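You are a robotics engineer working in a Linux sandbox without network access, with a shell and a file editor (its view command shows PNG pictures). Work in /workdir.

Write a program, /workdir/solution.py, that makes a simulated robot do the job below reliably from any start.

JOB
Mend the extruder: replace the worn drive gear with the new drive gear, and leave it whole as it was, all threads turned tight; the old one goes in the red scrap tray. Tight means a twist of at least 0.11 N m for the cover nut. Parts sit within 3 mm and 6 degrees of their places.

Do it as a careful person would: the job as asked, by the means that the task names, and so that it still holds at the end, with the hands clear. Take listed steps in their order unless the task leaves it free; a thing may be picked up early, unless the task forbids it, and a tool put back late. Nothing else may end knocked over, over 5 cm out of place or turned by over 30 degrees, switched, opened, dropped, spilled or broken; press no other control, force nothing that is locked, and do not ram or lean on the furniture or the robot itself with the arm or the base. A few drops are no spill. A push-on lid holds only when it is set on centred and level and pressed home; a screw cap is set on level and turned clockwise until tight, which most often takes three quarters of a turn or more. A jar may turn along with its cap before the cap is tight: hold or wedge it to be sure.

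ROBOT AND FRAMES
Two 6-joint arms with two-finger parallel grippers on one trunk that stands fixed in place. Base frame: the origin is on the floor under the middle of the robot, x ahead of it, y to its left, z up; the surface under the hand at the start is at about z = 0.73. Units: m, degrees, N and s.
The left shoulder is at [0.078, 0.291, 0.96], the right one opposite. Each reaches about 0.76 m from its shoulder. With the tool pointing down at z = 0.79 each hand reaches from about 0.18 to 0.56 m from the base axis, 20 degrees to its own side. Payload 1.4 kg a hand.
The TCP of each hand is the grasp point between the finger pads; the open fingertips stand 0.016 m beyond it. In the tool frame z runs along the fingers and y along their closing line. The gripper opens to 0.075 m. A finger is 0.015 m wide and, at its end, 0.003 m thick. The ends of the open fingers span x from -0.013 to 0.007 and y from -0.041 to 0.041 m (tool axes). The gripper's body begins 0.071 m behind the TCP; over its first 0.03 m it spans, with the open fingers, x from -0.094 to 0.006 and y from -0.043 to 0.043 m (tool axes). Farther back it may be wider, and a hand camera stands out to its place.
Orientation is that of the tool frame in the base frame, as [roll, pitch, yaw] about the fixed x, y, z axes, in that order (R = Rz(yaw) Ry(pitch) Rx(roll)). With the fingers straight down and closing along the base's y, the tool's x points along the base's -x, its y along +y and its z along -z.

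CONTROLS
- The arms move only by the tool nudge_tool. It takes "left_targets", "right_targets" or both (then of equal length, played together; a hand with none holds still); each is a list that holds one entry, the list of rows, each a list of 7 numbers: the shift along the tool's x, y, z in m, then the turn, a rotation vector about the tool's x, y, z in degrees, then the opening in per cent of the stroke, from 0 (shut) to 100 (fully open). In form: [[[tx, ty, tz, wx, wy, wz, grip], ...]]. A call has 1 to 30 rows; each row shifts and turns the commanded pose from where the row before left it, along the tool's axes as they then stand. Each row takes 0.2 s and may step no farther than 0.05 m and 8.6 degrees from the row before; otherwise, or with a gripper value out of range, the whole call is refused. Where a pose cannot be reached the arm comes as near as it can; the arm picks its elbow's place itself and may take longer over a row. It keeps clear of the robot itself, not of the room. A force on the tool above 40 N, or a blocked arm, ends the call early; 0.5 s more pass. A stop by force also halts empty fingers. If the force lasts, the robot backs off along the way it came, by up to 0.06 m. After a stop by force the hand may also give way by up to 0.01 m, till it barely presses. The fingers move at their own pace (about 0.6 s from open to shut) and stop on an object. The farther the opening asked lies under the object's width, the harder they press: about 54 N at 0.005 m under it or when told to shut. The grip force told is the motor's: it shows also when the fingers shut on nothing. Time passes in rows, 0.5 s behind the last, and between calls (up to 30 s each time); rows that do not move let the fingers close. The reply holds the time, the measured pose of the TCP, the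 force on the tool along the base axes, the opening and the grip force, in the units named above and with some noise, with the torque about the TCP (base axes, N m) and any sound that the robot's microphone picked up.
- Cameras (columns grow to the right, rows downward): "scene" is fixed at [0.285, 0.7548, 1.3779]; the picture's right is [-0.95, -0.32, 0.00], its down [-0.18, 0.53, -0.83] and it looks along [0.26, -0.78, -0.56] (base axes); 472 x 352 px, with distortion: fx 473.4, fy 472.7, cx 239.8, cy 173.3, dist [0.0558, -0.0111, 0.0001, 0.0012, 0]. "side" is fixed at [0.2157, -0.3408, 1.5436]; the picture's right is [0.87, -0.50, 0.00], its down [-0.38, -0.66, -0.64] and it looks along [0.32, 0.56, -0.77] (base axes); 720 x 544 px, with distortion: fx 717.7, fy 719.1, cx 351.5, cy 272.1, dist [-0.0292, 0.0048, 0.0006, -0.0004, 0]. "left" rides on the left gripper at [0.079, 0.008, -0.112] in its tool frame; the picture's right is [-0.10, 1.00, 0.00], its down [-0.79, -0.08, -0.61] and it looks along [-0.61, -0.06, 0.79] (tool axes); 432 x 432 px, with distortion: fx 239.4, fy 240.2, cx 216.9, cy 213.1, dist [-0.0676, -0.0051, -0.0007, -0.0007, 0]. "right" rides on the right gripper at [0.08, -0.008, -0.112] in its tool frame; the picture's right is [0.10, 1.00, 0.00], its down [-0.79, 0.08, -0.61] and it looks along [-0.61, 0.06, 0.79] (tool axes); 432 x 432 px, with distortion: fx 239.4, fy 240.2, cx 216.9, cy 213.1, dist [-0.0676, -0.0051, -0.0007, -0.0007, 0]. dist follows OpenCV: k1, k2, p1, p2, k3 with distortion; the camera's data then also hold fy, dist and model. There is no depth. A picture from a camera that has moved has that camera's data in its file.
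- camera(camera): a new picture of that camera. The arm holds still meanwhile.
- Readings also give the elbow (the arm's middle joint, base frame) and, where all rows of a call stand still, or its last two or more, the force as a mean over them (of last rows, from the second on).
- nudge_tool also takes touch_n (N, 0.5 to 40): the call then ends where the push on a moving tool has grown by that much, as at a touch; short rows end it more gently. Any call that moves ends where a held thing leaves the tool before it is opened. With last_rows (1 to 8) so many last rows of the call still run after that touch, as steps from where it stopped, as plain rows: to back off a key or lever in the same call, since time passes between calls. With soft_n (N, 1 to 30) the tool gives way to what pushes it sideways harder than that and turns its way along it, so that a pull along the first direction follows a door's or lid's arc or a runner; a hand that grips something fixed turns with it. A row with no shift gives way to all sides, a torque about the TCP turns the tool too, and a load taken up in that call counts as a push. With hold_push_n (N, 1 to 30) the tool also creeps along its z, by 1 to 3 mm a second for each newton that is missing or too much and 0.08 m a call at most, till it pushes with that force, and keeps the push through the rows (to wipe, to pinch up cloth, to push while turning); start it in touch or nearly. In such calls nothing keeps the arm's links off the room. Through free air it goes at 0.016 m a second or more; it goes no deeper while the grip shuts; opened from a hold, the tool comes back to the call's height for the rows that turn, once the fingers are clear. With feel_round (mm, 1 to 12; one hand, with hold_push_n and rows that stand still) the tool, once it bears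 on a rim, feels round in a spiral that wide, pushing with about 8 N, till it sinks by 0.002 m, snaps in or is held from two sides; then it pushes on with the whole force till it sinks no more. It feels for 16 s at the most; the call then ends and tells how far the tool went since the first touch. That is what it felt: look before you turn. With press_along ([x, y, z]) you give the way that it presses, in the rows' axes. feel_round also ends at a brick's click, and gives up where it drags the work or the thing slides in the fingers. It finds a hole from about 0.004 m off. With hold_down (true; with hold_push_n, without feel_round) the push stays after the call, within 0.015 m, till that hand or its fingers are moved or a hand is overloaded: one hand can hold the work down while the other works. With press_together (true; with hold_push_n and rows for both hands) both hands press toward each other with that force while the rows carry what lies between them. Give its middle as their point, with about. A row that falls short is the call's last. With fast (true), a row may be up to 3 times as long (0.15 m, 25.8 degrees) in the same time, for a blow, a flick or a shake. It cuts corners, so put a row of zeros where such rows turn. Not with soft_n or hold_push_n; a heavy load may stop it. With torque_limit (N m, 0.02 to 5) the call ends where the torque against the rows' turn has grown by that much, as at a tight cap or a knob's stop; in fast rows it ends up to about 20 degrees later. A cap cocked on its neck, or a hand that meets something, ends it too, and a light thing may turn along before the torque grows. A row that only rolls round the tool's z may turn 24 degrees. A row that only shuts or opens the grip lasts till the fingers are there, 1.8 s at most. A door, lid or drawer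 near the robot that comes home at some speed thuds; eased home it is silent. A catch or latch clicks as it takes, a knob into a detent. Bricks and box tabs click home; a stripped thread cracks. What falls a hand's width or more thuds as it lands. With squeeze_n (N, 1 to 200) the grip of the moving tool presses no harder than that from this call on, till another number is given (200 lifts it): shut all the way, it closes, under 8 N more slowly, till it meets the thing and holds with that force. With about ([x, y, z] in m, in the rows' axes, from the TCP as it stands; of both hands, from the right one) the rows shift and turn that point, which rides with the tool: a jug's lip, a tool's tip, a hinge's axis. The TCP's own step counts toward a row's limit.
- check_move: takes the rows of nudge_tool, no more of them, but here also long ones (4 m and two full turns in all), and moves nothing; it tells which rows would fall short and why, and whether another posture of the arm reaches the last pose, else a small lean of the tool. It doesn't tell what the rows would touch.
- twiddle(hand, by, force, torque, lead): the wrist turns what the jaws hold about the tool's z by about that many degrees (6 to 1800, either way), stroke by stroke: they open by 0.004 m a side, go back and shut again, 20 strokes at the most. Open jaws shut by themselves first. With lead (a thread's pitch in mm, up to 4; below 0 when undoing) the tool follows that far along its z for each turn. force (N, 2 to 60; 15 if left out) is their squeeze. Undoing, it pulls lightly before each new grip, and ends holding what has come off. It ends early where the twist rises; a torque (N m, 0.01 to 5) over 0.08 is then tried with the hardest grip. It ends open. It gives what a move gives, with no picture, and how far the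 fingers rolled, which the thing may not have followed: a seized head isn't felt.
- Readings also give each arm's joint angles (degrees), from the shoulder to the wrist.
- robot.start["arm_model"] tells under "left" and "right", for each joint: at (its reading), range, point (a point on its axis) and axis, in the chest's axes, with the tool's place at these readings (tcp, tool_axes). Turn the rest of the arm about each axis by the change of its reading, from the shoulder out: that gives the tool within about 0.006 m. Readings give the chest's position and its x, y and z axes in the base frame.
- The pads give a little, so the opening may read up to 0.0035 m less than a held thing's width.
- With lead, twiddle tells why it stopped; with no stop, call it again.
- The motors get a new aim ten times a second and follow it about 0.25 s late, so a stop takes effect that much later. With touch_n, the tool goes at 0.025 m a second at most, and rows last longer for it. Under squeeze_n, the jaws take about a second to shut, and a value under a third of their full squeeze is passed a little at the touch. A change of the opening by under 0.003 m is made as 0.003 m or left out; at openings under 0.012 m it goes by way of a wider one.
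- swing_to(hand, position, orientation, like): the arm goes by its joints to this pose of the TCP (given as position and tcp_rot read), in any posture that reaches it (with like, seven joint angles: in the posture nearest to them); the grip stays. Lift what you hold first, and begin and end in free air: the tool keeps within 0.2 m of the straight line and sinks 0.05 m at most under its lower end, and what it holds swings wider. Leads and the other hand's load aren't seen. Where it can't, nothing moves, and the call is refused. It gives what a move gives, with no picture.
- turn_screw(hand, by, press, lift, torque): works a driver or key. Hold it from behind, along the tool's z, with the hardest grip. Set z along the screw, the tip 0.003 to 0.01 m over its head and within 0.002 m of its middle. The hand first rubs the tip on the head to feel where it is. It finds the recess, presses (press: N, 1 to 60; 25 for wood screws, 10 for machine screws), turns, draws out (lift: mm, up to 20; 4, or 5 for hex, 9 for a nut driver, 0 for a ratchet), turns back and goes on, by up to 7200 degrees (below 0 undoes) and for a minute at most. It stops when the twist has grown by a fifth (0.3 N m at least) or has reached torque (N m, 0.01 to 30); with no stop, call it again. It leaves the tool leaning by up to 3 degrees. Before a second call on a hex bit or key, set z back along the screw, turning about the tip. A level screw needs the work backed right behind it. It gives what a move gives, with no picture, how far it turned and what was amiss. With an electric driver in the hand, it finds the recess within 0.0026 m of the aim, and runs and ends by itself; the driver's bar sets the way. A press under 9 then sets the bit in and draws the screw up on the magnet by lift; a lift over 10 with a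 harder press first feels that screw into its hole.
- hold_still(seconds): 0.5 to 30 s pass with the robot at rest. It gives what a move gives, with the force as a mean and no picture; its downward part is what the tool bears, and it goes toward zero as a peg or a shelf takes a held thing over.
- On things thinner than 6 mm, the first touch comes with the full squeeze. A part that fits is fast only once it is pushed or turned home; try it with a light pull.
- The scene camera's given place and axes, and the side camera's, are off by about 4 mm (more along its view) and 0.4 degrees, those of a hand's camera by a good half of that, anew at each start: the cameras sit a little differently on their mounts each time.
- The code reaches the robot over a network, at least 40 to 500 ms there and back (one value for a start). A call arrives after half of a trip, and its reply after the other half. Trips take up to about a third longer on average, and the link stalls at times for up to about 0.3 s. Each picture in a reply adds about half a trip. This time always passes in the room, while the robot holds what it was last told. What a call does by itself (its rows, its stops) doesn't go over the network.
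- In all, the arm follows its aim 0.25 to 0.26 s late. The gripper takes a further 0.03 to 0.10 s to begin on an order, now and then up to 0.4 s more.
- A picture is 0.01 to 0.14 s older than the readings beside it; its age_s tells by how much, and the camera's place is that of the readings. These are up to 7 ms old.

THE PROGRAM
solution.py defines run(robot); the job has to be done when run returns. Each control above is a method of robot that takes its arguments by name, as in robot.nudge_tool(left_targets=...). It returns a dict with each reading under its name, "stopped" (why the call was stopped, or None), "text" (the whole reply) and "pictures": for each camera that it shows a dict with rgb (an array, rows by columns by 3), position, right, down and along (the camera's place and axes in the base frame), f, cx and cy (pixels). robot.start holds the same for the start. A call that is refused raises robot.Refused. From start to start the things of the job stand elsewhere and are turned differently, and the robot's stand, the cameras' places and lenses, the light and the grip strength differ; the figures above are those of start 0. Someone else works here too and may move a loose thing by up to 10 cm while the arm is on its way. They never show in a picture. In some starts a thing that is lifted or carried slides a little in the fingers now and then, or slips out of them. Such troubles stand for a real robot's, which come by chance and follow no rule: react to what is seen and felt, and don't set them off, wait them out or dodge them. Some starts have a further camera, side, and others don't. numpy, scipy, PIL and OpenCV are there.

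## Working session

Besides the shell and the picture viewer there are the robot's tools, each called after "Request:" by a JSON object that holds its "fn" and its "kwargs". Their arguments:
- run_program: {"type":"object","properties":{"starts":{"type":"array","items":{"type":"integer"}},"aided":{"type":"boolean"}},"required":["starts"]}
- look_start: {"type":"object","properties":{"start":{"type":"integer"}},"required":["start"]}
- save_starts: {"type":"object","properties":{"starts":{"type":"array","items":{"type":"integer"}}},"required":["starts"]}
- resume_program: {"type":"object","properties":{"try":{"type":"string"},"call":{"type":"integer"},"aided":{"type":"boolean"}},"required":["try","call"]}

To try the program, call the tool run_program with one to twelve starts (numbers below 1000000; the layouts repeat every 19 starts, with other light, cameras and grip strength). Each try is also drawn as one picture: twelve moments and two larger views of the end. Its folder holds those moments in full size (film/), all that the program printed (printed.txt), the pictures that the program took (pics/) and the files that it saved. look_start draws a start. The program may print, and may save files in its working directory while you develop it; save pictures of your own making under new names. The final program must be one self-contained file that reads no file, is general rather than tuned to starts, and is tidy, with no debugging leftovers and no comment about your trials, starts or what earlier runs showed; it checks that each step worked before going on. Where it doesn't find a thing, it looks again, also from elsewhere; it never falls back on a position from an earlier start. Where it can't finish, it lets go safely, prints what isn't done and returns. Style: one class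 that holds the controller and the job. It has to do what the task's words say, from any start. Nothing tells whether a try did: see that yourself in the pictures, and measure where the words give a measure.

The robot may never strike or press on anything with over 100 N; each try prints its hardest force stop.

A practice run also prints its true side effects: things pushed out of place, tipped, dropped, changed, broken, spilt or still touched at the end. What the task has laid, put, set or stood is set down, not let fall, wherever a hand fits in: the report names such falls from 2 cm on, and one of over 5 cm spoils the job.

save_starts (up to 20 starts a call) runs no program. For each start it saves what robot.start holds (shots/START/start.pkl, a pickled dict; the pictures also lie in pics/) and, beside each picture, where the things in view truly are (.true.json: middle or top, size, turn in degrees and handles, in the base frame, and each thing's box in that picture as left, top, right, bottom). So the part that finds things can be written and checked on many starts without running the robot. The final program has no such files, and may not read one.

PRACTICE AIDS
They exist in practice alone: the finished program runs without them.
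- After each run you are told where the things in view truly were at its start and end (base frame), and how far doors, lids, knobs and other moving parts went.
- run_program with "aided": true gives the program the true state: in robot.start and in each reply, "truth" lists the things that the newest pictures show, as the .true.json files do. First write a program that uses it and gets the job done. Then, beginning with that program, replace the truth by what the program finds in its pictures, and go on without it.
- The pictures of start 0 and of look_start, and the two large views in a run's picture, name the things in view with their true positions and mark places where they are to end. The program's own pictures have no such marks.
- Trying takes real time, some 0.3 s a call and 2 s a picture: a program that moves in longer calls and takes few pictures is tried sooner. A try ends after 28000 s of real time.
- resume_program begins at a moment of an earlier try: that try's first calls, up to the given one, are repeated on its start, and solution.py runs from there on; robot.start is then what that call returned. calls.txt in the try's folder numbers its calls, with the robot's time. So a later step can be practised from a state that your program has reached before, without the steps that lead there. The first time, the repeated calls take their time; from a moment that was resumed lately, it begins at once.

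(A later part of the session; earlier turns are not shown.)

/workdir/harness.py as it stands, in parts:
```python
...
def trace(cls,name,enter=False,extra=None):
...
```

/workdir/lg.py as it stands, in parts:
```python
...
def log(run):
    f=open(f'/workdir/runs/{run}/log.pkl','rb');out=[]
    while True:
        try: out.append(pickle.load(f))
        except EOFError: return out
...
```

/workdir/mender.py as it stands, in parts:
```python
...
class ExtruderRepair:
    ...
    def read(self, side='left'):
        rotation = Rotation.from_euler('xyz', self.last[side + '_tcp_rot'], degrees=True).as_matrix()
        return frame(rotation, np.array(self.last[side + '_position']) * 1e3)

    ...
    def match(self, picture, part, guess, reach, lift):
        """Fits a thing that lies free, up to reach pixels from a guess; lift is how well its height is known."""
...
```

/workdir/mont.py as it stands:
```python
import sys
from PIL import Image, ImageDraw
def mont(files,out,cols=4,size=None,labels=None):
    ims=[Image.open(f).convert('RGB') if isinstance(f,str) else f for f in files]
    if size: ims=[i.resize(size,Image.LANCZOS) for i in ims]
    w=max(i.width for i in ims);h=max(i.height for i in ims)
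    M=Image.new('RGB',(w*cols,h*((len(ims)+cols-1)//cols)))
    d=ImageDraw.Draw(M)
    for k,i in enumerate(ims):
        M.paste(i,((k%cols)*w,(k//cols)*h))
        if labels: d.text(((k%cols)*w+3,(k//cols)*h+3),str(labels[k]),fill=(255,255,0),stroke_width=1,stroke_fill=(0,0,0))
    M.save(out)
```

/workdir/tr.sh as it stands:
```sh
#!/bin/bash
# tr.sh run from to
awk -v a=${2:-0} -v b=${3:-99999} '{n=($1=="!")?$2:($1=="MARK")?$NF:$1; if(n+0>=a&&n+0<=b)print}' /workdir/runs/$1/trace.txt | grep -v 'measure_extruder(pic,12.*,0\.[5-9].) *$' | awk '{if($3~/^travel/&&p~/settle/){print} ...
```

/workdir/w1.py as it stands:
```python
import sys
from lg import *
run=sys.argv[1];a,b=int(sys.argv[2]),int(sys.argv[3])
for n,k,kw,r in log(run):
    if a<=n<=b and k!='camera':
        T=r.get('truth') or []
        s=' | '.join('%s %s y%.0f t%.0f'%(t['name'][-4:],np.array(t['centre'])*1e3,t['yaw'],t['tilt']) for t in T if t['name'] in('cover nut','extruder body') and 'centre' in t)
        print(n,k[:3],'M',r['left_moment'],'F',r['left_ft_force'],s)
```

```bash
cd /workdir && cat > w2.py <<'E'
import sys,re,glob
from lg import *
for d in sorted(glob.glob('runs/03*_start*')):
    run=d.split('/')[-1]
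    f=d+'/trace.txt'
    import os
    if not os.path.exists(f): f=d+'/printed.txt'
    L=open(f).read().split('\n')
    R={n:r for n,k,kw,r in log(run)}
    def nut(n,k):
        for m in range(n,0,-1):
            T=R[m].get('truth') or []
            b=[t for t in T if t['name']=='extruder body']
            c=[t for t in T if t['name']=='cover nut']
            if b and c:
                p=np.array(b[0]['centre'])[:2]+[0,0.035*(1 if k==1 else -1)]
                t=min(c,key=lambda t:np.linalg.norm(np.array(t['centre'])[:2]-p))
                return t
    on=None
    for l in L:
        if l.startswith('MARK'):
            if on: print(run,'nut',on,' '.join(out))
            m=re.match(r'MARK take_off cover nut (\d)',l);on=int(m[1]) if m else None;out=[];cum=0;cmd=0;last=-90
        if not on: continue
        m=re.match(r'\s*(\d+)\s+\d+\s+stroke\(cover nut \d,([-\d.]+),([-\d.]+)',l)
        if m:
            n=int(m[1]);t=nut(n,on);d=float(m[3])-float(m[2]);cmd+=d
            dd=(t['yaw']-last+60)%360-60;cum+=dd;last=t['yaw']
            if cmd>1950: out.append('%d/%d@%d%s'%(cum,cmd,t['centre'][2]*1e3-800,'!' if dd<d-30 else ''))
        m=re.match(r'\s*(\d+)\s+\d+\s+pull\(.*-> (\w+)',l)
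        if m: out.append('<'+m[2]+'>')
E
python3 w2.py
```

```text
030_start0 nut 1 1966/2040@21 2130/2210@21 2210/2295@20 <True>
030_start0 nut 2 2003/2080@20 2159/2240@20 2230/2320@20 <True>
030_start1 nut 1 1967/2040@20 2132/2210@20 2212/2295@20 <True>
030_start1 nut 2 1970/2040@20 2137/2210@20 2218/2295@20 <True>
030_start16 nut 1 1919/1980@21 2079/2145@22 2152/2227@20 <False> 2316/2392@20 2477/2557@21 2634/2722@21 2713/2805@20 <True>
030_start16 nut 2 1898/2000@20 1991/2100@20 2084/2200@20 2126/2250@20 <False> 2221/2350@21 2316/2450@20 2404/2550@20 2445/2600@20 <True>
030_start2 nut 1 1969/2040@20 2133/2210@20 2212/2295@20 <True>
030_start2 nut 2 1981/2040@20 2143/2210@20 2226/2295@20 <True>
030_start4 nut 1 1968/2040@20 2131/2210@22 2206/2295@20 <True>
030_start4 nut 2 1910/2000@20 2031/2125@20 2085/2187@20 <False> 2207/2312@20 2331/2437@20 2451/2562@20 2513/2625@20 <True>
030_start6 nut 1 1914/1980@21 2078/2145@21 2151/2227@20 <False> 2310/2392@21 2469/2557@21 2626/2722@21 2706/2805@20 <True>
030_start6 nut 2 1888/2000@20 1979/2100@20 2075/2200@20 2122/2250@20 <False> 2220/2350@20 2315/2450@20 2410/2550@20 2460/2600@20 <True>
031_start10 nut 1 1973/2040@20 2135/2210@21 2218/2295@20 <True>
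031_start10 nut 2 2001/2080@20 2151/2240@20 2225/2320@20 <True>
031_start11 nut 1 1987/2040@21 2151/2210@21 2227/2295@20 <True>
031_start11 nut 2 1888/1960@20 2023/2100@20 2158/2240@20 2218/2310@20 <True>
031_start12 nut 1 1972/2040@20 2139/2210@21 2217/2295@20 <True>
031_start12 nut 2 1897/1960@20 2037/2100@20 2102/2170@20 <False> 2242/2310@21 2380/2450@20 2512/2590@20 2576/2660@20 <True>
031_start13 nut 1 1917/1980@21 2079/2145@21 2155/2227@20 <False> 2312/2392@21 2470/2557@21 2630/2722@21 2704/2805@20 <True>
031_start13 nut 2 1916/2000@19 2013/2100@20 2109/2200@20 2150/2250@20 <False> 2248/2350@20 2345/2450@20 2432/2550@20 2476/2600@20 <True>
031_start14 nut 1 1988/2040@20 2152/2210@20 2230/2295@20 <True>
031_start14 nut 2 1878/1980@20 1977/2090@20 2078/2200@20 2132/2255@20 <False> 2238/2365@21 2348/2475@20 2449/2585@20 2495/2640@20 <True>
031_start17 nut 1 1976/2040@21 2141/2210@21 2220/2295@20 <True>
031_start17 nut 2 1996/2080@20 2119/2210@20 2178/2275@20 <True>
031_start18 nut 1 1983/2040@21 2149/2210@21 2231/2295@20 <True>
031_start18 nut 2 1879/1955@20 1991/2070@20 2102/2185@20 2157/2242@20 <False> 2268/2357@21 2380/2472@20 2488/2587@20 2536/2645@20 <True>
031_start3 nut 1 1981/2040@20 2145/2210@20 2218/2295@20 <True>
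031_start3 nut 2 1900/1980@20 2005/2090@20 2112/2200@20 2164/2255@20 <False> 2270/2365@20 2376/2475@20 2366/2585@20! 2366/2640@20! <False> 2366/2695@20! <False> 2471/2805@20 2574/2915@21 2678/3025@20 2660/3080@20! <False>
031_start5 nut 1 1972/2040@20 2130/2210@20 2213/2295@20 <True>
031_start5 nut 2 1971/2040@20 2140/2210@20 2218/2295@20 <True>
031_start7 nut 1 1973/2040@20 2133/2210@21 2215/2295@20 <True>
031_start7 nut 2 1968/2040@20 2135/2210@20 2216/2295@20 <True>
031_start8 nut 1 1915/1980@20 2071/2145@20 2143/2227@20 <False> 2304/2392@20 2457/2557@22 2444/2722@20! 2445/2805@20! <False> 2443/2887@20! <False> 2605/3052@20 2757/3217@20 2911/3382@21 2986/3465@20 <True>
031_start8 nut 2 1912/1980@20 1995/2070@20 2071/2160@20 2113/2205@20 <False> 2199/2295@20 2280/2385@21 2369/2475@21 2415/2520@20 <True>
031_start9 nut 1 1974/2040@20 2137/2210@20 2217/2295@20 <True>
031_start9 nut 2 1957/2040@20 2118/2210@21 2197/2295@29 <True>
```

```bash
cd /workdir && python3 w1.py 031_start3 82 140 | cut -c1-190 | sed 's/nut \[[^]]*\] y[-0-9]* t[0-9]* |  nut/nut/'; W=130 ./tr.sh 031_start3 82 140 | grep -E 'stroke|pull|!|close_on|glide'
```

```text
82 nud M [0.06, -0.07, -0.03] F [-3.9, 1.9, 0.5]  nut [526.  45. 819.] y-95 t0 | body [525.  80. 781.] y-90 t0
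83 nud M [-0.01, -0.04, -0.03] F [-3.8, 1.6, 0.5]  nut [525.  45. 820.] y10 t0 | body [525.  80. 780.] y-90 t0
84 nud M [0.2, 0.08, -0.05] F [4.7, -3.4, 2.2]  nut [525.  45. 820.] y115 t0 | body [525.  80. 781.] y-90 t0
85 nud M [0.07, 0.02, 0.0] F [-3.9, 2.7, 0.0]  nut [525.  45. 820.] y-138 t0 | body [525.  80. 781.] y-90 t0
86 nud M [0.13, -0.05, -0.02] F [2.1, -1.5, 2.4]  nut [526.  45. 820.] y-86 t0 | body [526.  80. 781.] y-90 t0
87 nud M [0.04, -0.05, 0.03] F [0.5, -0.1, 1.1]  nut [526.  45. 820.] y-86 t0 | body [526.  80. 781.] y-90 t0
90 nud M [-0.06, 0.0, -0.03] F [1.0, -0.3, -1.9]  nut [524.  45. 820.] y-86 t0 | body [525.  80. 781.] y-90 t0
92 nud M [-0.05, 0.01, -0.02] F [0.2, 0.7, 0.1]  nut [525.  45. 820.] y-86 t0 | body [525.  80. 780.] y-90 t0
93 nud M [-0.01, 0.07, 0.0] F [3.1, -2.7, 2.3]  nut [525.  45. 820.] y20 t0 | body [525.  80. 780.] y-91 t0
94 nud M [-0.06, -0.03, -0.01] F [-4.3, 2.2, 0.0]  nut [525.  45. 820.] y126 t1 | body [525.  80. 780.] y-91 t0
95 nud M [-0.05, 0.01, -0.52] F [0.4, -0.9, 0.0]  nut [526.  45. 820.] y116 t0 | body [525.  80. 781.] y-89 t0
96 nud M [0.04, 0.01, -0.27] F [1.7, -1.3, 4.0]  nut [526.  45. 820.] y116 t0 | body [525.  80. 781.] y-89 t0
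97 nud M [0.01, -0.02, -0.09] F [0.6, 0.0, 2.6]  nut [526.  45. 820.] y115 t0 | body [525.  80. 781.] y-89 t0
100 nud M [-0.02, 0.0, -0.06] F [1.0, 1.0, -2.7]  nut [525.  45. 820.] y115 t0 | body [525.  80. 781.] y-89 t0
102 nud M [0.0, -0.04, 0.03] F [1.1, 0.2, 1.1]  nut [525.  45. 820.] y115 t0 | body [525.  80. 780.] y-89 t0
103 nud M [0.0, -0.04, 0.02] F [0.2, 0.5, -0.5]  nut [525.  45. 820.] y108 t0 | body [525.  80. 780.] y-90 t0
104 nud M [0.0, 0.04, -0.01] F [1.3, -0.5, 0.1]  nut [525.  45. 820.] y108 t0 | body [525.  80. 780.] y-90 t0
106 nud M [-0.03, 0.01, 0.0] F [-0.1, 0.5, -0.6]  nut [525.  45. 820.] y108 t0 | body [525.  80. 780.] y-90 t0
108 nud M [0.02, 0.01, 0.02] F [-0.2, -0.4, -0.2]  nut [525.  45. 820.] y108 t0 | body [525.  80. 780.] y-90 t0
110 nud M [0.0, 0.03, -0.25] F [1.7, 0.1, 1.5]  nut [526.  45. 820.] y116 t0 | body [525.  80. 781.] y-89 t0
111 nud M [-0.02, -0.06, -0.15] F [-0.5, 1.2, 1.0]  nut [526.  45. 820.] y115 t0 | body [525.  80. 781.] y-89 t0
114 nud M [-0.02, -0.03, -0.01] F [-0.8, 0.3, -0.3]  nut [525.  45. 821.] y115 t0 | body [525.  80. 780.] y-89 t0
116 nud M [-0.02, 0.03, -0.02] F [2.8, -1.0, -0.1]  nut [526.  45. 822.] y115 t1 | body [525.  80. 780.] y-89 t0
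117 nud M [-0.01, 0.03, -0.04] F [4.1, -2.3, 1.9]  nut [525.  45. 820.] y-139 t0 | body [525.  80. 780.] y-90 t0
118 nud M [-0.04, -0.02, -0.02] F [-3.0, 2.1, 0.1]  nut [525.  44. 821.] y-36 t3 | body [525.  80. 780.] y-90 t0
119 nud M [-0.01, -0.02, -0.04] F [0.7, -0.2, 0.7]  nut [525.  44. 820.] y68 t1 | body [525.  80. 780.] y-90 t0
120 nud M [-0.01, -0.02, -0.18] F [-2.6, 1.9, 1.1]  nut [526.  45. 820.] y50 t0 | body [525.  80. 780.] y-89 t0
121 nud M [-0.02, 0.03, -0.03] F [-0.4, 0.5, 0.6]  nut [526.  45. 820.] y50 t0 | body [525.  80. 780.] y-89 t0
124 nud M [-0.02, 0.02, -0.02] F [0.9, 0.8, -2.4]  nut [525.  46. 821.] y49 t1 | body [525.  80. 781.] y-89 t1
126 nud M [0.03, -0.11, 0.01] F [-1.9, 1.4, -0.6]  nut [525.  45. 820.] y48 t0 | body [525.  80. 781.] y-90 t0
127 nud M [-0.04, -0.04, 0.0] F [0.2, -0.3, -0.3]  nut [525.  45. 820.] y48 t0 | body [525.  80. 780.] y-90 t0
128 nud M [0.02, 0.02, -0.03] F [4.5, -2.8, 0.8]  nut [525.  45. 820.] y48 t0 | body [525.  80. 780.] y-90 t0
130 nud M [0.06, 0.02, 0.03] F [1.8, -0.3, 0.4]  nut [525.  45. 820.] y48 t0 | body [525.  80. 780.] y-90 t0
132 nud M [-0.03, 0.04, 0.02] F [0.6, 0.0, 0.9]  nut [525.  45. 820.] y48 t0 | body [525.  80. 780.] y-90 t0
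134 nud M [0.0, -0.02, -0.02] F [-0.8, 0.4, 0.0]  nut [525.  45. 820.] y48 t0 | body [525.  80. 780.] y-90 t0
136 nud M [0.01, -0.06, 0.03] F [0.8, -0.6, -0.7]  nut [525.  45. 820.] y48 t0 | body [525.  80. 780.] y-90 t0
138 nud M [0.02, -0.04, -0.02] F [-0.3, 0.6, 0.0]  nut [366. 140. 753.] y94 t1 | body [525.  80. 780.] y-90 t0
139 nud M [0.04, 0.0, -0.01] F [-0.8, 0.5, -0.7]  nut [366. 140. 753.] y94 t1 | body [525.  80. 780.] y-90 t0
 82 252 stroke(cover nut 2,-85,25,5.50) -> True <-0.7 -36.4 36.6 y25 t20> w21.4 g26 F[-3.9 1.9 0.5] Mz-0.03
 83 256 stroke(cover nut 2,-85,25,5.50) -> True <-0.4 -37.7 37.2 y24 t20> w21.1 g25 F[-3.8 1.6 0.5] Mz-0.03
 84 260 stroke(cover nut 2,-85,25,5.50) -> True <-0.8 -36.6 39.1 y24 t21> w21.4 g26 F[ 4.7 -3.4 2.2] Mz-0.05
 85 263 stroke(cover nut 2,-85,25,5.50) -> True <-1.2 -37.6 37.1 y25 t20> w21.1 g25 F[-3.9 2.7 0. ] Mz0.00
 86 266 stroke(cover nut 2,-85,-30.00) -> True <-0.5 -34.1 38.0 y-31 t21> w21.1 g26 F[ 2.1 -1.5 2.4] Mz-0.02
 87 268 close_on(cover nut 2,<0.0 -35.0 12.5 y-0 t0>) -> <-0.8 -34.1 37.5 y-31 t21> w21.1 g30 F[ 0.5 -0.1 1.1] Mz0.03
 88 268 pull(cover nut 2,9)
 90 272 glide(<-0.8 -34.1 46.5 y-31 t21>) -> <-1.7 -33.7 38.7 y-31 t20> w21.1 g31 F[ 1. -0.3 -1.9] Mz-0.03 part<-1.6 -34.0
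 92 275 glide(<-0.8 -34.1 37.5 y-31 t21>) -> <-1.8 -33.5 37.7 y-31 t21> w21.1 g30 F[0.2 0.7 0.1] Mz-0.02 part<-1.6 -33.6 13
 92 275 pull(cover nut 2,9) -> False 
 93 278 stroke(cover nut 2,-85,25,12) -> True <-2.1 -38.2 36.9 y24 t20> w21.4 g52 F[ 3.1 -2.7 2.3] Mz0.00
 94 282 stroke(cover nut 2,-85,25,12) -> True <-1.3 -36.9 38.4 y24 t20> w20.7 g49 F[-4.3 2.2 0. ] Mz-0.01
 95 286 stroke(cover nut 2,-85,25,12) -> True <-6.0 -37.9 38.3 y22 t20> w20.7 g51 F[ 0.4 -0.9 0. ] Mz-0.52
 96 289 stroke(cover nut 2,-85,-30.00) -> True <-1.4 -33.7 38.5 y-32 t21> w21.4 g28 F[ 1.7 -1.3 4. ] Mz-0.27
 97 290 close_on(cover nut 2,<0.0 -35.0 12.5 y-0 t0>) -> <-1.6 -33.8 38.5 y-32 t21> w21.4 g27 F[0.6 0. 2.6] Mz-0.09
 98 290 pull(cover nut 2,9)
 100 294 glide(<-1.6 -33.8 47.5 y-32 t21>) -> <-1.7 -33.3 38.9 y-32 t20> w21.1 g27 F[ 1. 1. -2.7] Mz-0.06 part<-1.3 -33.6
 102 297 glide(<-1.6 -33.8 38.5 y-32 t21>) -> <-2.0 -33.4 38.4 y-32 t21> w21.1 g27 F[1.1 0.2 1.1] Mz0.03 part<-1.9 -33.7 14.
 102 297 pull(cover nut 2,9) -> False 
 ! 103 stopped in row 10 (left hand): the held thing left the tool; the commanded pose is now the measured one stopped in row
 110 317 stroke(cover nut 2,-85,-30.00) -> True <-1.2 -34.7 38.5 y-32 t21> w21.4 g26 F[1.7 0.1 1.5] Mz-0.25
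 111 319 close_on(cover nut 2,<0.0 -35.0 12.5 y-0 t0>) -> <-0.9 -34.3 38.2 y-32 t20> w21.1 g31 F[-0.5 1.2 1. ] Mz-0.15
 112 319 pull(cover nut 2,9)
 114 323 glide(<-0.9 -34.3 47.2 y-32 t20>) -> <-1.2 -34.1 39.1 y-32 t20> w21.1 g31 F[-0.8 0.3 -0.3] Mz-0.01 part<-1.2 -34.0
 116 326 glide(<-0.9 -34.3 38.2 y-32 t20>) -> <-1.1 -34.2 40.8 y-31 t20> w21.1 g30 F[ 2.8 -1. -0.1] Mz-0.02 part<-1.3 -34.1
 116 326 pull(cover nut 2,9) -> False 
 117 329 stroke(cover nut 2,-85,25,12) -> True <-0.9 -37.4 38.8 y25 t20> w20.7 g50 F[ 4.1 -2.3 1.9] Mz-0.04
 118 333 stroke(cover nut 2,-85,25,12) -> True <-0.4 -37.4 39.9 y25 t21> w21.1 g52 F[-3. 2.1 0.1] Mz-0.02
 119 337 stroke(cover nut 2,-85,25,12) -> True <-1.2 -37.4 39.3 y25 t20> w20.7 g50 F[ 0.7 -0.2 0.7] Mz-0.04
 120 340 stroke(cover nut 2,-85,-30.00) -> True <-0.2 -34.0 39.0 y-31 t21> w21.1 g26 F[-2.6 1.9 1.1] Mz-0.18
 121 342 close_on(cover nut 2,<0.0 -35.0 12.5 y-0 t0>) -> <-0.4 -34.9 39.0 y-31 t21> w20.7 g31 F[-0.4 0.5 0.6] Mz-0.03
 122 342 pull(cover nut 2,9)
 124 346 glide(<-0.4 -34.9 48.0 y-31 t21>) -> <-1.3 -34.6 40.6 y-31 t20> w21.1 g31 F[ 0.9 0.8 -2.4] Mz-0.02 part<-2.0 -34.1
 126 349 glide(<-0.4 -34.9 39.0 y-31 t21>) -> <-0.3 -34.4 39.6 y-31 t20> w21.1 g31 F[-1.9 1.4 -0.6] Mz0.01 part<-1.2 -33.9 
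 126 349 pull(cover nut 2,9) -> False 
 ! 127 stopped in row 10 (left hand): the held thing left the tool; the commanded pose is now the measured one stopped in row
 136 372 close_on(cover nut 2,<0.4 -35.5 13.6 y-0 t1>) -> <0.4 -33.2 34.5 y-74 t20> w21.4 g41 F[ 0.8 -0.6 -0.7] Mz0.03
```

```bash
cd /workdir && W=200 ./tr.sh 031_start8 283 347 | sed -f F.sed | grep -v follow_load | cut -c1-170; python3 w1.py 031_start8 290 347 | cut -c1-190 | sed 's/nut \[[^]]*\] y[-0-9]* t[0-9]* |  nut/nut/; s/| body.*//'
```

```text
 283 826 sight(0.20) -> (pic,True) <-1.1 -34.6 60.1 y-5 t20> w21.0 g49  part<0.2 -34.5 40.2 y21 t0> held[ 5.6 0.2 19. ] q0.70  TRUE [527
 284 830 settle(<-1.3 -35.1 40.3 y-6 t20>) -> True <-2.8 -34.4 34.8 y-6 t19> w21.0 g48  part<-1.7 -34.2 15.0 y20 t1> held[ 5.6 0.2 19. ] q0.70
 285 830 sight(0.20) -> (pic,True) <-4.6 -33.9 34.4 y-5 t19> w21.0 g48  part<-3.6 -33.7 14.7 y20 t0> held[ 5.7 0.3 18.8] q0.75  TRUE [52
 286 835 settle(<-1.1 -35.2 40.2 y-6 t20>) -> True <-3.5 -34.0 35.1 y-5 t19> w21.0 g49  part<-2.7 -33.7 15.4 y20 t1> held[ 5.7 0.3 18.8] q0.75
 287 835 sight(0.20) -> (pic,True) <-3.1 -33.9 35.0 y-4 t19> w21.0 g49  part<-3.0 -33.6 15.8 y21 t1> held[ 6.3 0.3 18.1] q0.72  TRUE [526
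 288 839 settle(<-0.3 -35.3 39.7 y-6 t20>) -> True <-3.6 -35.0 34.2 y-6 t19> w21.0 g49  part<-3.6 -34.6 15.0 y19 t1> held[ 6.3 0.3 18.1] q0.72
 289 839 sight(0.20) -> (pic,True) <-2.9 -34.0 34.5 y-7 t19> w21.0 g49  part<-3.1 -33.5 15.4 y18 t1> held[ 6.3 0.4 18. ] q0.76  TRUE [526. 45
 290 843 glide(<-0.3 -35.3 31.6 y-6 t20>,1.50,1.00) -> <-3.3 -33.8 34.3 y-6 t19> w21.0 g49  part<-3.2 -33.3 15.2 y19 t1> held[ 6.3 0.4 18. ] q0.76
 290 843 drive_home(cover nut 2,-5.67)
 291 843 sight(1) -> (pic,True) <-2.6 -34.3 34.8 y-6 t19> w21.0 g49  part<-2.9 -33.9 15.8 y19 t1> held[ 6.4 0.4 17.9] q0.76  TRUE [526. 44. 820.]
 291 843 catch_thread(cover nut 2)
 292 847 pull(cover nut 2,7)
 293 847 sight(1) -> (pic,True) <-2.6 -31.1 33.1 y-76 t20> w21.0 g49  part<-1.1 -31.0 14.0 y-50 t4> held[ 6.2 0.2 18.2] q0.74  TRUE [52
 294 851 glide(<-1.2 -32.0 41.7 y-75 t19>) -> <-0.7 -31.0 34.9 y-75 t19> w21.0 g49  part<-0.3 -30.9 15.7 y-50 t1> held[ 6.2 0.2 18.2] q0.74
 295 851 sight(1) -> (pic,True) <-3.2 -30.7 32.9 y-76 t20> w21.0 g49  part<-1.7 -30.4 13.6 y-50 t4> held[ 6.3 0.3 18.3] q0.71  TRUE [52
 296 855 glide(<-1.2 -32.0 34.7 y-75 t19>) -> <-1.3 -30.5 34.4 y-75 t19> w21.0 g49  part<-0.7 -30.4 15.1 y-49 t2> held[ 6.3 0.3 18.3] q0.71
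 296 855 pull(cover nut 2,7) -> False 
 296 855 catch_thread(cover nut 2) -> True 
 296 855 screw_down(cover nut 2)
 297 858 stroke(cover nut 2,15,-75) -> True <-3.4 -35.6 36.9 y-75 t20> w20.6 g31 
 298 862 stroke(cover nut 2,15,-75) -> True <-0.9 -34.1 38.1 y-75 t21> w20.6 g33 
 299 866 stroke(cover nut 2,15,-75) -> True <-4.9 -32.9 32.7 y-76 t20> w20.6 g33 
 300 870 find(cover nut 2)
 300 870 inspect(cover nut 2,[539.3 44.6 812. ])
 301 874 travel(<-4.4 -32.6 56.0 y-29 t26>,41,False) -> <-8.9 -30.1 54.9 y-29 t25> w40.6 g0 
 302 874 measure_loose(pic,cover nut 2,26,3) -> True [537.5 43.6 823.2]<-1.8 -36.0 12.3 y-1 t0> q0.76 TRUE [525. 45. 819.] y-154 t0 
 302 874 inspect(cover nut 2,[539.3 44.6 812. ]) -> True 
 302 874 put_on(cover nut 2)
 302 874 reach_seat(cover nut 2)
 303 881 travel(<-2.9 -33.3 55.8 y-31 t20>,36) -> <-1.9 -33.8 57.9 y-31 t21> w35.7 g0 
 304 881 sight(0.20) -> (pic,True) <-1.6 -33.9 58.3 y-31 t20> w35.7 g0  
 305 885 settle(<-2.9 -33.3 31.8 y-31 t20>) -> True <-1.2 -33.0 34.6 y-30 t20> w35.7 g0 
 306 885 measure_extruder(pic,12,(2,2,1.50,0.20,0.20,1)) -> (<24.4 -42.6 143.7 y-112 t58>,0.45) 
 306 885 sight(0.20) -> (pic,True) <0.2 -32.5 33.9 y-30 t20> w35.7 g0  
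 307 890 settle(<-2.9 -33.3 31.8 y-31 t20>) -> True <-2.0 -32.8 32.9 y-31 t20> w35.7 g0 
 308 890 measure_extruder(pic,12,(2,2,1.50,0.20,0.20,1)) -> (<25.8 -41.2 144.3 y-113 t58>,0.42) 
 308 890 sight(0.20) -> (pic,True) <-1.7 -32.7 32.8 y-31 t20> w35.7 g0  
 309 892 close_on(cover nut 2,<-0.0 -35.0 11.8 y-0 t0>) -> <-1.5 -32.6 33.1 y-31 t20> w21.3 g55 
 310 892 measure_extruder(pic,12,(2,2,1.50,0.30,0.30,1)) -> (<26.0 -40.0 142.7 y-113 t59>,0.49) 
 310 892 sight(0.30) -> (pic,True) <-1.2 -32.2 31.4 y-31 t21> w21.3 g55  
 310 892 drive_home(cover nut 2,-5.67)
 311 892 sight(1) -> (pic,True) <-2.8 -30.8 33.4 y-32 t23> w21.3 g55  part<3.1 -36.6 12.1 y1 t6> held[ 0.8 -1.2 22.9] q0.59  TRUE [525. 4
 311 892 screw_down(cover nut 2)
 312 897 stroke(cover nut 2,15,-75) -> True <-0.5 -31.9 30.6 y-75 t19> w21.0 g37 
 313 901 stroke(cover nut 2,15,-75) -> True <-0.2 -33.7 36.0 y-75 t20> w20.6 g32 
 314 905 stroke(cover nut 2,15,-75) -> True <-0.0 -34.6 36.7 y-76 t21> w20.6 g32 
 315 909 stroke(cover nut 2,15,-75) -> True <0.6 -35.5 37.4 y-76 t21> w21.0 g32 
 316 912 stroke(cover nut 2,15,-75) -> True <1.5 -34.4 36.6 y-75 t21> w21.0 g33 
 317 916 stroke(cover nut 2,15,-75) -> True <0.8 -33.3 36.3 y-76 t21> w21.3 g33 
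 318 920 stroke(cover nut 2,15,-75) -> True <0.7 -33.4 35.0 y-76 t21> w21.0 g33 
 319 924 stroke(cover nut 2,15,-75) -> True <1.3 -34.9 35.6 y-76 t21> w21.0 g34 
 320 928 stroke(cover nut 2,15,-75) -> True <1.6 -33.6 35.9 y-75 t21> w20.6 g32 
 321 932 stroke(cover nut 2,15,-75) -> True <1.4 -32.9 36.4 y-75 t20> w20.6 g32 
 322 936 stroke(cover nut 2,15,-75) -> True <0.9 -35.0 36.4 y-75 t21> w20.6 g31 
 323 940 stroke(cover nut 2,15,-75) -> True <0.4 -34.9 35.1 y-76 t20> w21.0 g32 
 324 944 stroke(cover nut 2,15,-75) -> True <-0.1 -31.9 32.2 y-75 t20> w21.0 g36 
 326 949 stroke(cover nut 2,15,-75) -> True <2.2 -32.4 32.7 y-76 t20> w21.3 g56 
 328 954 stroke(cover nut 2,15,-75) -> True <1.2 -32.6 31.5 y-76 t20> w21.3 g56 
 330 959 stroke(cover nut 2,15,-75) -> True <-0.5 -32.2 30.4 y-75 t20> w21.0 g54 
 332 964 stroke(cover nut 2,15,-75) -> True <0.0 -33.2 32.1 y-76 t20> w21.0 g56 
 334 969 stroke(cover nut 2,15,-75) -> True <-0.2 -34.6 32.2 y-76 t20> w21.0 g56 
 336 974 stroke(cover nut 2,15,-75) -> True <1.8 -32.3 31.2 y-75 t20> w21.3 g56 
 338 978 stroke(cover nut 2,15,-75) -> True <1.9 -31.1 28.7 y-76 t20> w21.3 g56 
 340 983 stroke(cover nut 2,15,-75) -> True <0.1 -32.4 30.9 y-75 t20> w20.6 g53 
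 ! 342 stopped in row 3 (left hand): the torque grew by the amount asked; the commanded pose is now the measured one stopped in row 3 (left hand): the torque grew by the 
 342 987 stroke(cover nut 2,15,-75) -> False <-0.8 -35.3 31.3 y6 t21> w21.0 g56 
 342 987 tighten(cover nut 2,-75)
 347 995 tighten(cover nut 2,-75) -> True 
 347 995 drive_home(cover nut 2,-5.67) -> True 
 347 995 let_go(seat,10)
290 nud M [0.03, -0.01, 0.06] F [0.5, 1.0, 1.9]  nut [526.  44. 820.] y-172 t1 
292 nud M [-0.03, 0.07, 0.0] F [3.5, -0.4, 2.1]  nut [525.  44. 820.] y119 t1 
294 nud M [0.02, 0.01, 0.04] F [0.5, -0.6, -1.7]  nut [524.  45. 820.] y118 t0 
296 nud M [-0.01, 0.03, -0.03] F [-1.1, 0.8, -1.2]  nut [524.  45. 820.] y118 t0 
297 nud M [-0.05, 0.08, 0.0] F [-0.5, 1.2, 1.5]  nut [523.  44. 820.] y34 t1 
298 nud M [-0.01, 0.23, 0.03] F [3.7, -2.7, 1.7]  nut [524.  45. 820.] y-64 t0 
299 nud M [-0.09, 0.04, 0.05] F [-5.3, 2.9, 0.2]  nut [524.  44. 819.] y-151 t1 
300 nud M [-0.05, 0.07, 0.01] F [4.9, -1.7, 3.4]  nut [525.  45. 819.] y-154 t0 
301 nud M [0.03, 0.04, -0.02] F [-2.6, 2.6, -0.8]  nut [525.  45. 819.] y-154 t0 
303 nud M [0.01, 0.0, 0.03] F [-0.1, -0.1, 1.0]  nut [525.  45. 819.] y-154 t0 
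305 nud M [0.0, -0.02, -0.02] F [0.3, 0.1, -0.3]  nut [525.  45. 819.] y-154 t0 
307 nud M [0.0, 0.02, 0.03] F [0.3, 0.3, 0.5]  nut [525.  45. 819.] y-154 t0 
309 nud M [0.07, -0.05, 0.07] F [2.9, -2.9, 0.5]  nut [525.  45. 820.] y-154 t0 
312 nud M [-0.05, 0.01, 0.0] F [-2.8, 1.3, -0.4]  nut [525.  45. 819.] y117 t0 
313 nud M [-0.06, -0.02, 0.04] F [-3.2, 2.2, 0.3]  nut [525.  44. 819.] y31 t0 
314 nud M [-0.05, 0.01, 0.04] F [-4.8, 2.4, -1.0]  nut [525.  45. 819.] y-59 t0 
315 nud M [0.09, 0.19, 0.03] F [5.9, -3.8, 0.8]  nut [524.  45. 819.] y-146 t0 
316 nud M [0.04, 0.04, 0.02] F [-3.7, 2.1, -0.6]  nut [524.  45. 819.] y129 t0 
317 nud M [0.04, 0.02, 0.06] F [-1.9, 0.9, -0.7]  nut [525.  45. 818.] y45 t0 
318 nud M [0.06, 0.02, 0.07] F [-3.8, 2.2, -0.3]  nut [525.  45. 818.] y-40 t0 
319 nud M [0.0, 0.05, 0.0] F [-0.8, -0.3, 0.3]  nut [524.  45. 818.] y-126 t0 
320 nud M [-0.02, 0.03, 0.05] F [-2.7, 1.5, 1.4]  nut [525.  45. 818.] y148 t0 
321 nud M [-0.05, -0.03, 0.01] F [-5.2, 2.5, 0.3]  nut [524.  45. 818.] y61 t0 
322 nud M [0.06, 0.13, 0.03] F [5.2, -2.0, 1.2]  nut [524.  45. 818.] y-28 t1 
323 nud M [-0.08, 0.06, 0.08] F [-3.8, 1.3, 0.2]  nut [524.  45. 817.] y-118 t0 
324 nud M [0.05, 0.04, 0.03] F [-3.2, 0.8, 0.4]  nut [525.  45. 817.] y157 t0 
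325 nud M [-0.05, 0.0, -0.02] F [-4.0, 2.9, -0.5]  nut [525.  45. 817.] y157 t0 
326 nud M [0.11, -0.07, 0.04] F [5.2, -3.6, 0.5]  nut [525.  45. 817.] y67 t0 
327 nud M [0.02, 0.01, 0.0] F [4.5, -3.0, -0.8]  nut [524.  45. 817.] y67 t0 
328 nud M [0.14, 0.09, 0.01] F [5.4, -2.5, 2.0]  nut [524.  45. 817.] y-23 t0 
329 nud M [0.0, 0.01, -0.09] F [3.7, -2.9, 1.4]  nut [524.  45. 817.] y-23 t0 
330 nud M [-0.07, -0.08, 0.04] F [-5.5, 1.8, 0.5]  nut [524.  45. 816.] y-113 t0 
331 nud M [-0.04, -0.02, -0.06] F [-4.3, 3.5, 0.0]  nut [524.  45. 816.] y-113 t0 
332 nud M [0.11, -0.03, 0.01] F [5.0, -3.0, 1.4]  nut [524.  45. 816.] y157 t0 
333 nud M [0.01, 0.03, -0.05] F [4.2, -2.1, -0.2]  nut [524.  45. 816.] y157 t0 
334 nud M [0.13, 0.06, 0.03] F [-1.7, 0.4, 1.2]  nut [524.  45. 816.] y66 t0 
335 nud M [-0.02, 0.03, -0.04] F [4.8, -2.1, -0.3]  nut [524.  45. 816.] y66 t0 
336 nud M [0.11, -0.03, 0.01] F [4.5, -3.6, 1.2]  nut [525.  45. 816.] y-23 t1 
337 nud M [-0.06, 0.07, -0.03] F [4.1, -2.1, -0.8]  nut [524.  45. 816.] y-24 t0 
338 nud M [0.08, -0.13, 0.02] F [3.7, -1.3, 0.3]  nut [526.  45. 816.] y-113 t1 
339 nud M [-0.03, -0.01, -0.03] F [-3.3, 1.7, -1.0]  nut [524.  45. 816.] y-113 t0 
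340 nud M [0.03, -0.06, 0.11] F [-3.2, 1.6, -0.1]  nut [524.  45. 815.] y157 t0 
341 nud M [-0.04, 0.01, -0.03] F [-5.1, 3.4, -0.8]  nut [524.  45. 815.] y157 t0 
342 nud M [0.08, -0.03, -0.04] F [-0.6, 0.6, -1.3]  nut [526.  45. 816.] y149 t0 
343 nud M [0.07, -0.04, 0.05] F [0.2, -0.4, 0.4]  nut [526.  45. 816.] y149 t0 
344 nud M [0.1, 0.01, 0.14] F [5.1, -2.9, 0.2]  nut [525.  45. 816.] y145 t0 
345 nud M [0.04, -0.03, 0.25] F [2.1, -1.7, 0.5]  nut [524.  45. 815.] y140 t0 
346 nud M [0.07, -0.06, 0.31] F [-2.6, 0.1, -1.8]  nut [524.  45. 815.] y134 t0 
347 nud M [0.08, -0.01, 0.32] F [1.5, -2.3, 0.9]  nut [524.  45. 815.] y128 t0 
```

```bash
cd /workdir && cat > w3.py <<'E'
import sys,re,glob,os
from lg import *
for d in sorted(glob.glob('runs/031_start*')):
    run=d.split('/')[-1]
    L=open(d+'/trace.txt').read().split('\n')
    on=None
    for l in L+['MARK']:
        if l.startswith('MARK'):
            if on and out: print(run[4:],on,rng,'xy',np.mean(out,0)[:2].round(0),'z',' '.join('%.0f'%o[2] for o in out))
            m=re.match(r'MARK (\w+) cover nut (\d)',l);on=(m[1][0]+m[2]) if m else None;out=[];cmd=0
        if not on: continue
        m=re.match(r'\s*(\d+)\s+\d+\s+stroke\(cover nut \d,([-\d.]+),([-\d.]+).*?<([-\d.]+) ([-\d.]+) ([-\d.]+)',l)
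        if m:
            cmd+=abs(float(m[3])-float(m[2]));rng=rng if out else (m[2],m[3])
            rise=min(4.5,cmd/2100*4.5) if on[0]=='t' else max(0,4.35-cmd/2100*4.5)
            out.append([float(m[4]),float(m[5])-(35 if on[1]=='1' else -35),float(m[6])-28-rise])
E
python3 w3.py
```

```text
start10 t1 ('-100', '70') xy [-1. -6.] z 3 2 2 2 2 2 3 1 1 2 2 2 2 3
start10 t2 ('-105', '55') xy [-2. -5.] z 3 2 2 3 4 3 3 3 3 3 2 3 2 4 3
start10 p1 ('70', '-100') xy [3. 2.] z 3 2 3 3 3 2 2 2 2 3 3 3 3
start10 p2 ('55', '-105') xy [ 3. -0.] z 2 3 2 2 2 2 2 3 2 3 4 1 2 2
start11 t1 ('-100', '70') xy [-1. -4.] z 3 2 3 2 2 3 2 5 3 4 2 4 3 3
start11 t2 ('-95', '45') xy [-4. -3.] z 2 2 3 4 3 2 3 2 3 2 3 3 3 2 2 4 3
start11 p1 ('70', '-100') xy [1. 1.] z 2 2 2 2 2 3 3 3 3 3 3 2 3
start11 p2 ('45', '-95') xy [ 0. -1.] z 4 5 5 2 5 4 4 5 4 4 2 4 2 3 0 2
start12 t1 ('-105', '65') xy [ 0. -4.] z 3 3 2 2 3 3 2 2 2 2 2 3 2 2
start12 t2 ('-100', '40') xy [-0. -4.] z 2 3 3 1 -2 3 3 4 4 3 1 5 3 7 -0 1 2 2 5 3
start12 p1 ('65', '-105') xy [3. 3.] z 1 1 1 1 2 2 1 2 1 2 2 2 2
start12 p2 ('40', '-100') xy [5. 2.] z 1 4 4 4 4 4 1 4 7 4 3 4 4 2 3 1
start13 t1 ('-105', '60') xy [-1. -3.] z 4 4 3 3 3 3 3 3 3 4 3 3 3 3 3 3 3 2
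start13 t2 ('-80', '20') xy [-2. -1.] z 3 4 4 7 6 5 6 5 6 5 5 5 5 4 6 5 6 6 5 5 6 5 7 4 6 5 7
start13 p1 ('60', '-105') xy [3. 2.] z 2 3 3 3 3 2 2 4 2 4 2 3 4 3
start13 p2 ('20', '-80') xy [1. 1.] z 8 9 9 10 4 5 4 5 6 5 5 5 4 4 5 1 -0 1 1 1 1 5 1
start14 t1 ('-105', '65') xy [ 0. -2.] z 3 4 3 2 3 3 3 3 4 3 3 3 3 2
start14 t2 ('-85', '25') xy [-1. -2.] z 5 6 7 7 6 5 7 4 5 7 6 6 7 8 7 7 7 6 7 8 4 4 6 6 6
start17 t1 ('-105', '65') xy [-1. -4.] z 3 3 3 3 3 4 3 4 3 3 2 2 4 2
start17 t2 ('-95', '35') xy [-2. -2.] z 4 4 4 4 3 6 4 3 5 4 5 4 3 6 5 5 5 6
start17 p1 ('65', '-105') xy [1. 1.] z 2 2 2 2 2 2 2 2 3 2 2 3 3
start17 p2 ('35', '-95') xy [0. 0.] z 3 6 4 5 3 6 4 5 4 6 5 1 3 2 2 -1 -1
start18 t1 ('-105', '65') xy [ 1. -2.] z 3 3 4 3 3 4 3 3 3 4 3 2 4 2
start18 t2 ('-85', '30') xy [-0. -2.] z 3 4 4 5 5 4 4 3 4 4 4 4 4 2 3 5 5 3 4 5 3 5 4 4
start18 p1 ('65', '-105') xy [3. 5.] z 2 3 4 3 2 2 3 3 3 3 3 2 3
start18 p2 ('30', '-85') xy [0. 2.] z 4 4 5 5 2 4 4 4 2 3 5 4 3 0 2 2 2 1 2 2
start3 t1 ('-105', '65') xy [ 1. -4.] z 3 3 2 2 3 2 2 2 3 3 2 3 4 3
start3 t2 ('-85', '25') xy [-1. -2.] z 4 5 4 5 6 5 5 5 5 5 5 6 5 5 7 7 5 5 7 5 6 4 6 6 6 6 6 7 7 6
start5 t1 ('-95', '75') xy [ 1. -5.] z 4 1 2 3 2 3 3 3 2 3 4 2 3 3
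start5 t2 ('-105', '65') xy [-1. -5.] z 3 2 2 2 2 2 3 2 2 2 2 2 3 2
start5 p1 ('75', '-95') xy [3. 3.] z 3 2 2 2 2 1 2 2 3 3 3 4 3
start5 p2 ('65', '-105') xy [ 3. -0.] z 2 3 2 2 2 2 2 2 3 3 3 3 3
start7 t1 ('-100', '70') xy [ 0. -4.] z 3 2 2 2 2 1 3 2 3 2 2 3 4 2
start7 t2 ('-110', '60') xy [-1. -4.] z 3 2 1 2 0 2 2 1 2 1 3 3 2 2
start7 p1 ('70', '-100') xy [3. 3.] z 2 3 3 3 3 3 2 2 3 4 3 3 4
start7 p2 ('60', '-110') xy [4. 3.] z 5 5 5 5 5 6 5 6 6 5 6 7 5 2
start8 t1 ('-105', '60') xy [-1. -2.] z 4 3 3 6 2 4 4 3 4 6 6 3 4 4 6 3 2 4 1 5 3 2 1
start8 t2 ('-75', '15') xy [-1. -1.] z 5 7 7 6 6 8 7 8 9 7 7 8 7 6 8 9 7 9 8 6 9 7 6 7 7 5 8 8 7
start8 p1 ('60', '-105') xy [1. 3.] z 2 2 1 3 2 1 1 5 -0 3 1 1 4 4
start8 p2 ('15', '-75') xy [0. 1.] z 5 6 1 -1 5 6 6 6 6 5 5 6 7 7 6 3 4 3 2 4 4 3 1 3 3
start9 t1 ('-105', '65') xy [ 1. -3.] z 3 3 2 2 2 2 2 2 2 2 2 3 2 0
start9 t2 ('-115', '55') xy [  8. -10.] z 13 12 14 13 13 12 12 12 14 13 17 15 12 4
start9 p1 ('65', '-105') xy [2. 2.] z 2 1 1 3 2 2 1 2 3 3 3 4 1
start9 p2 ('55', '-115') xy [14. -3.] z 14 13 14 15 16 13 13 13 13 17 14 15 2 6
```

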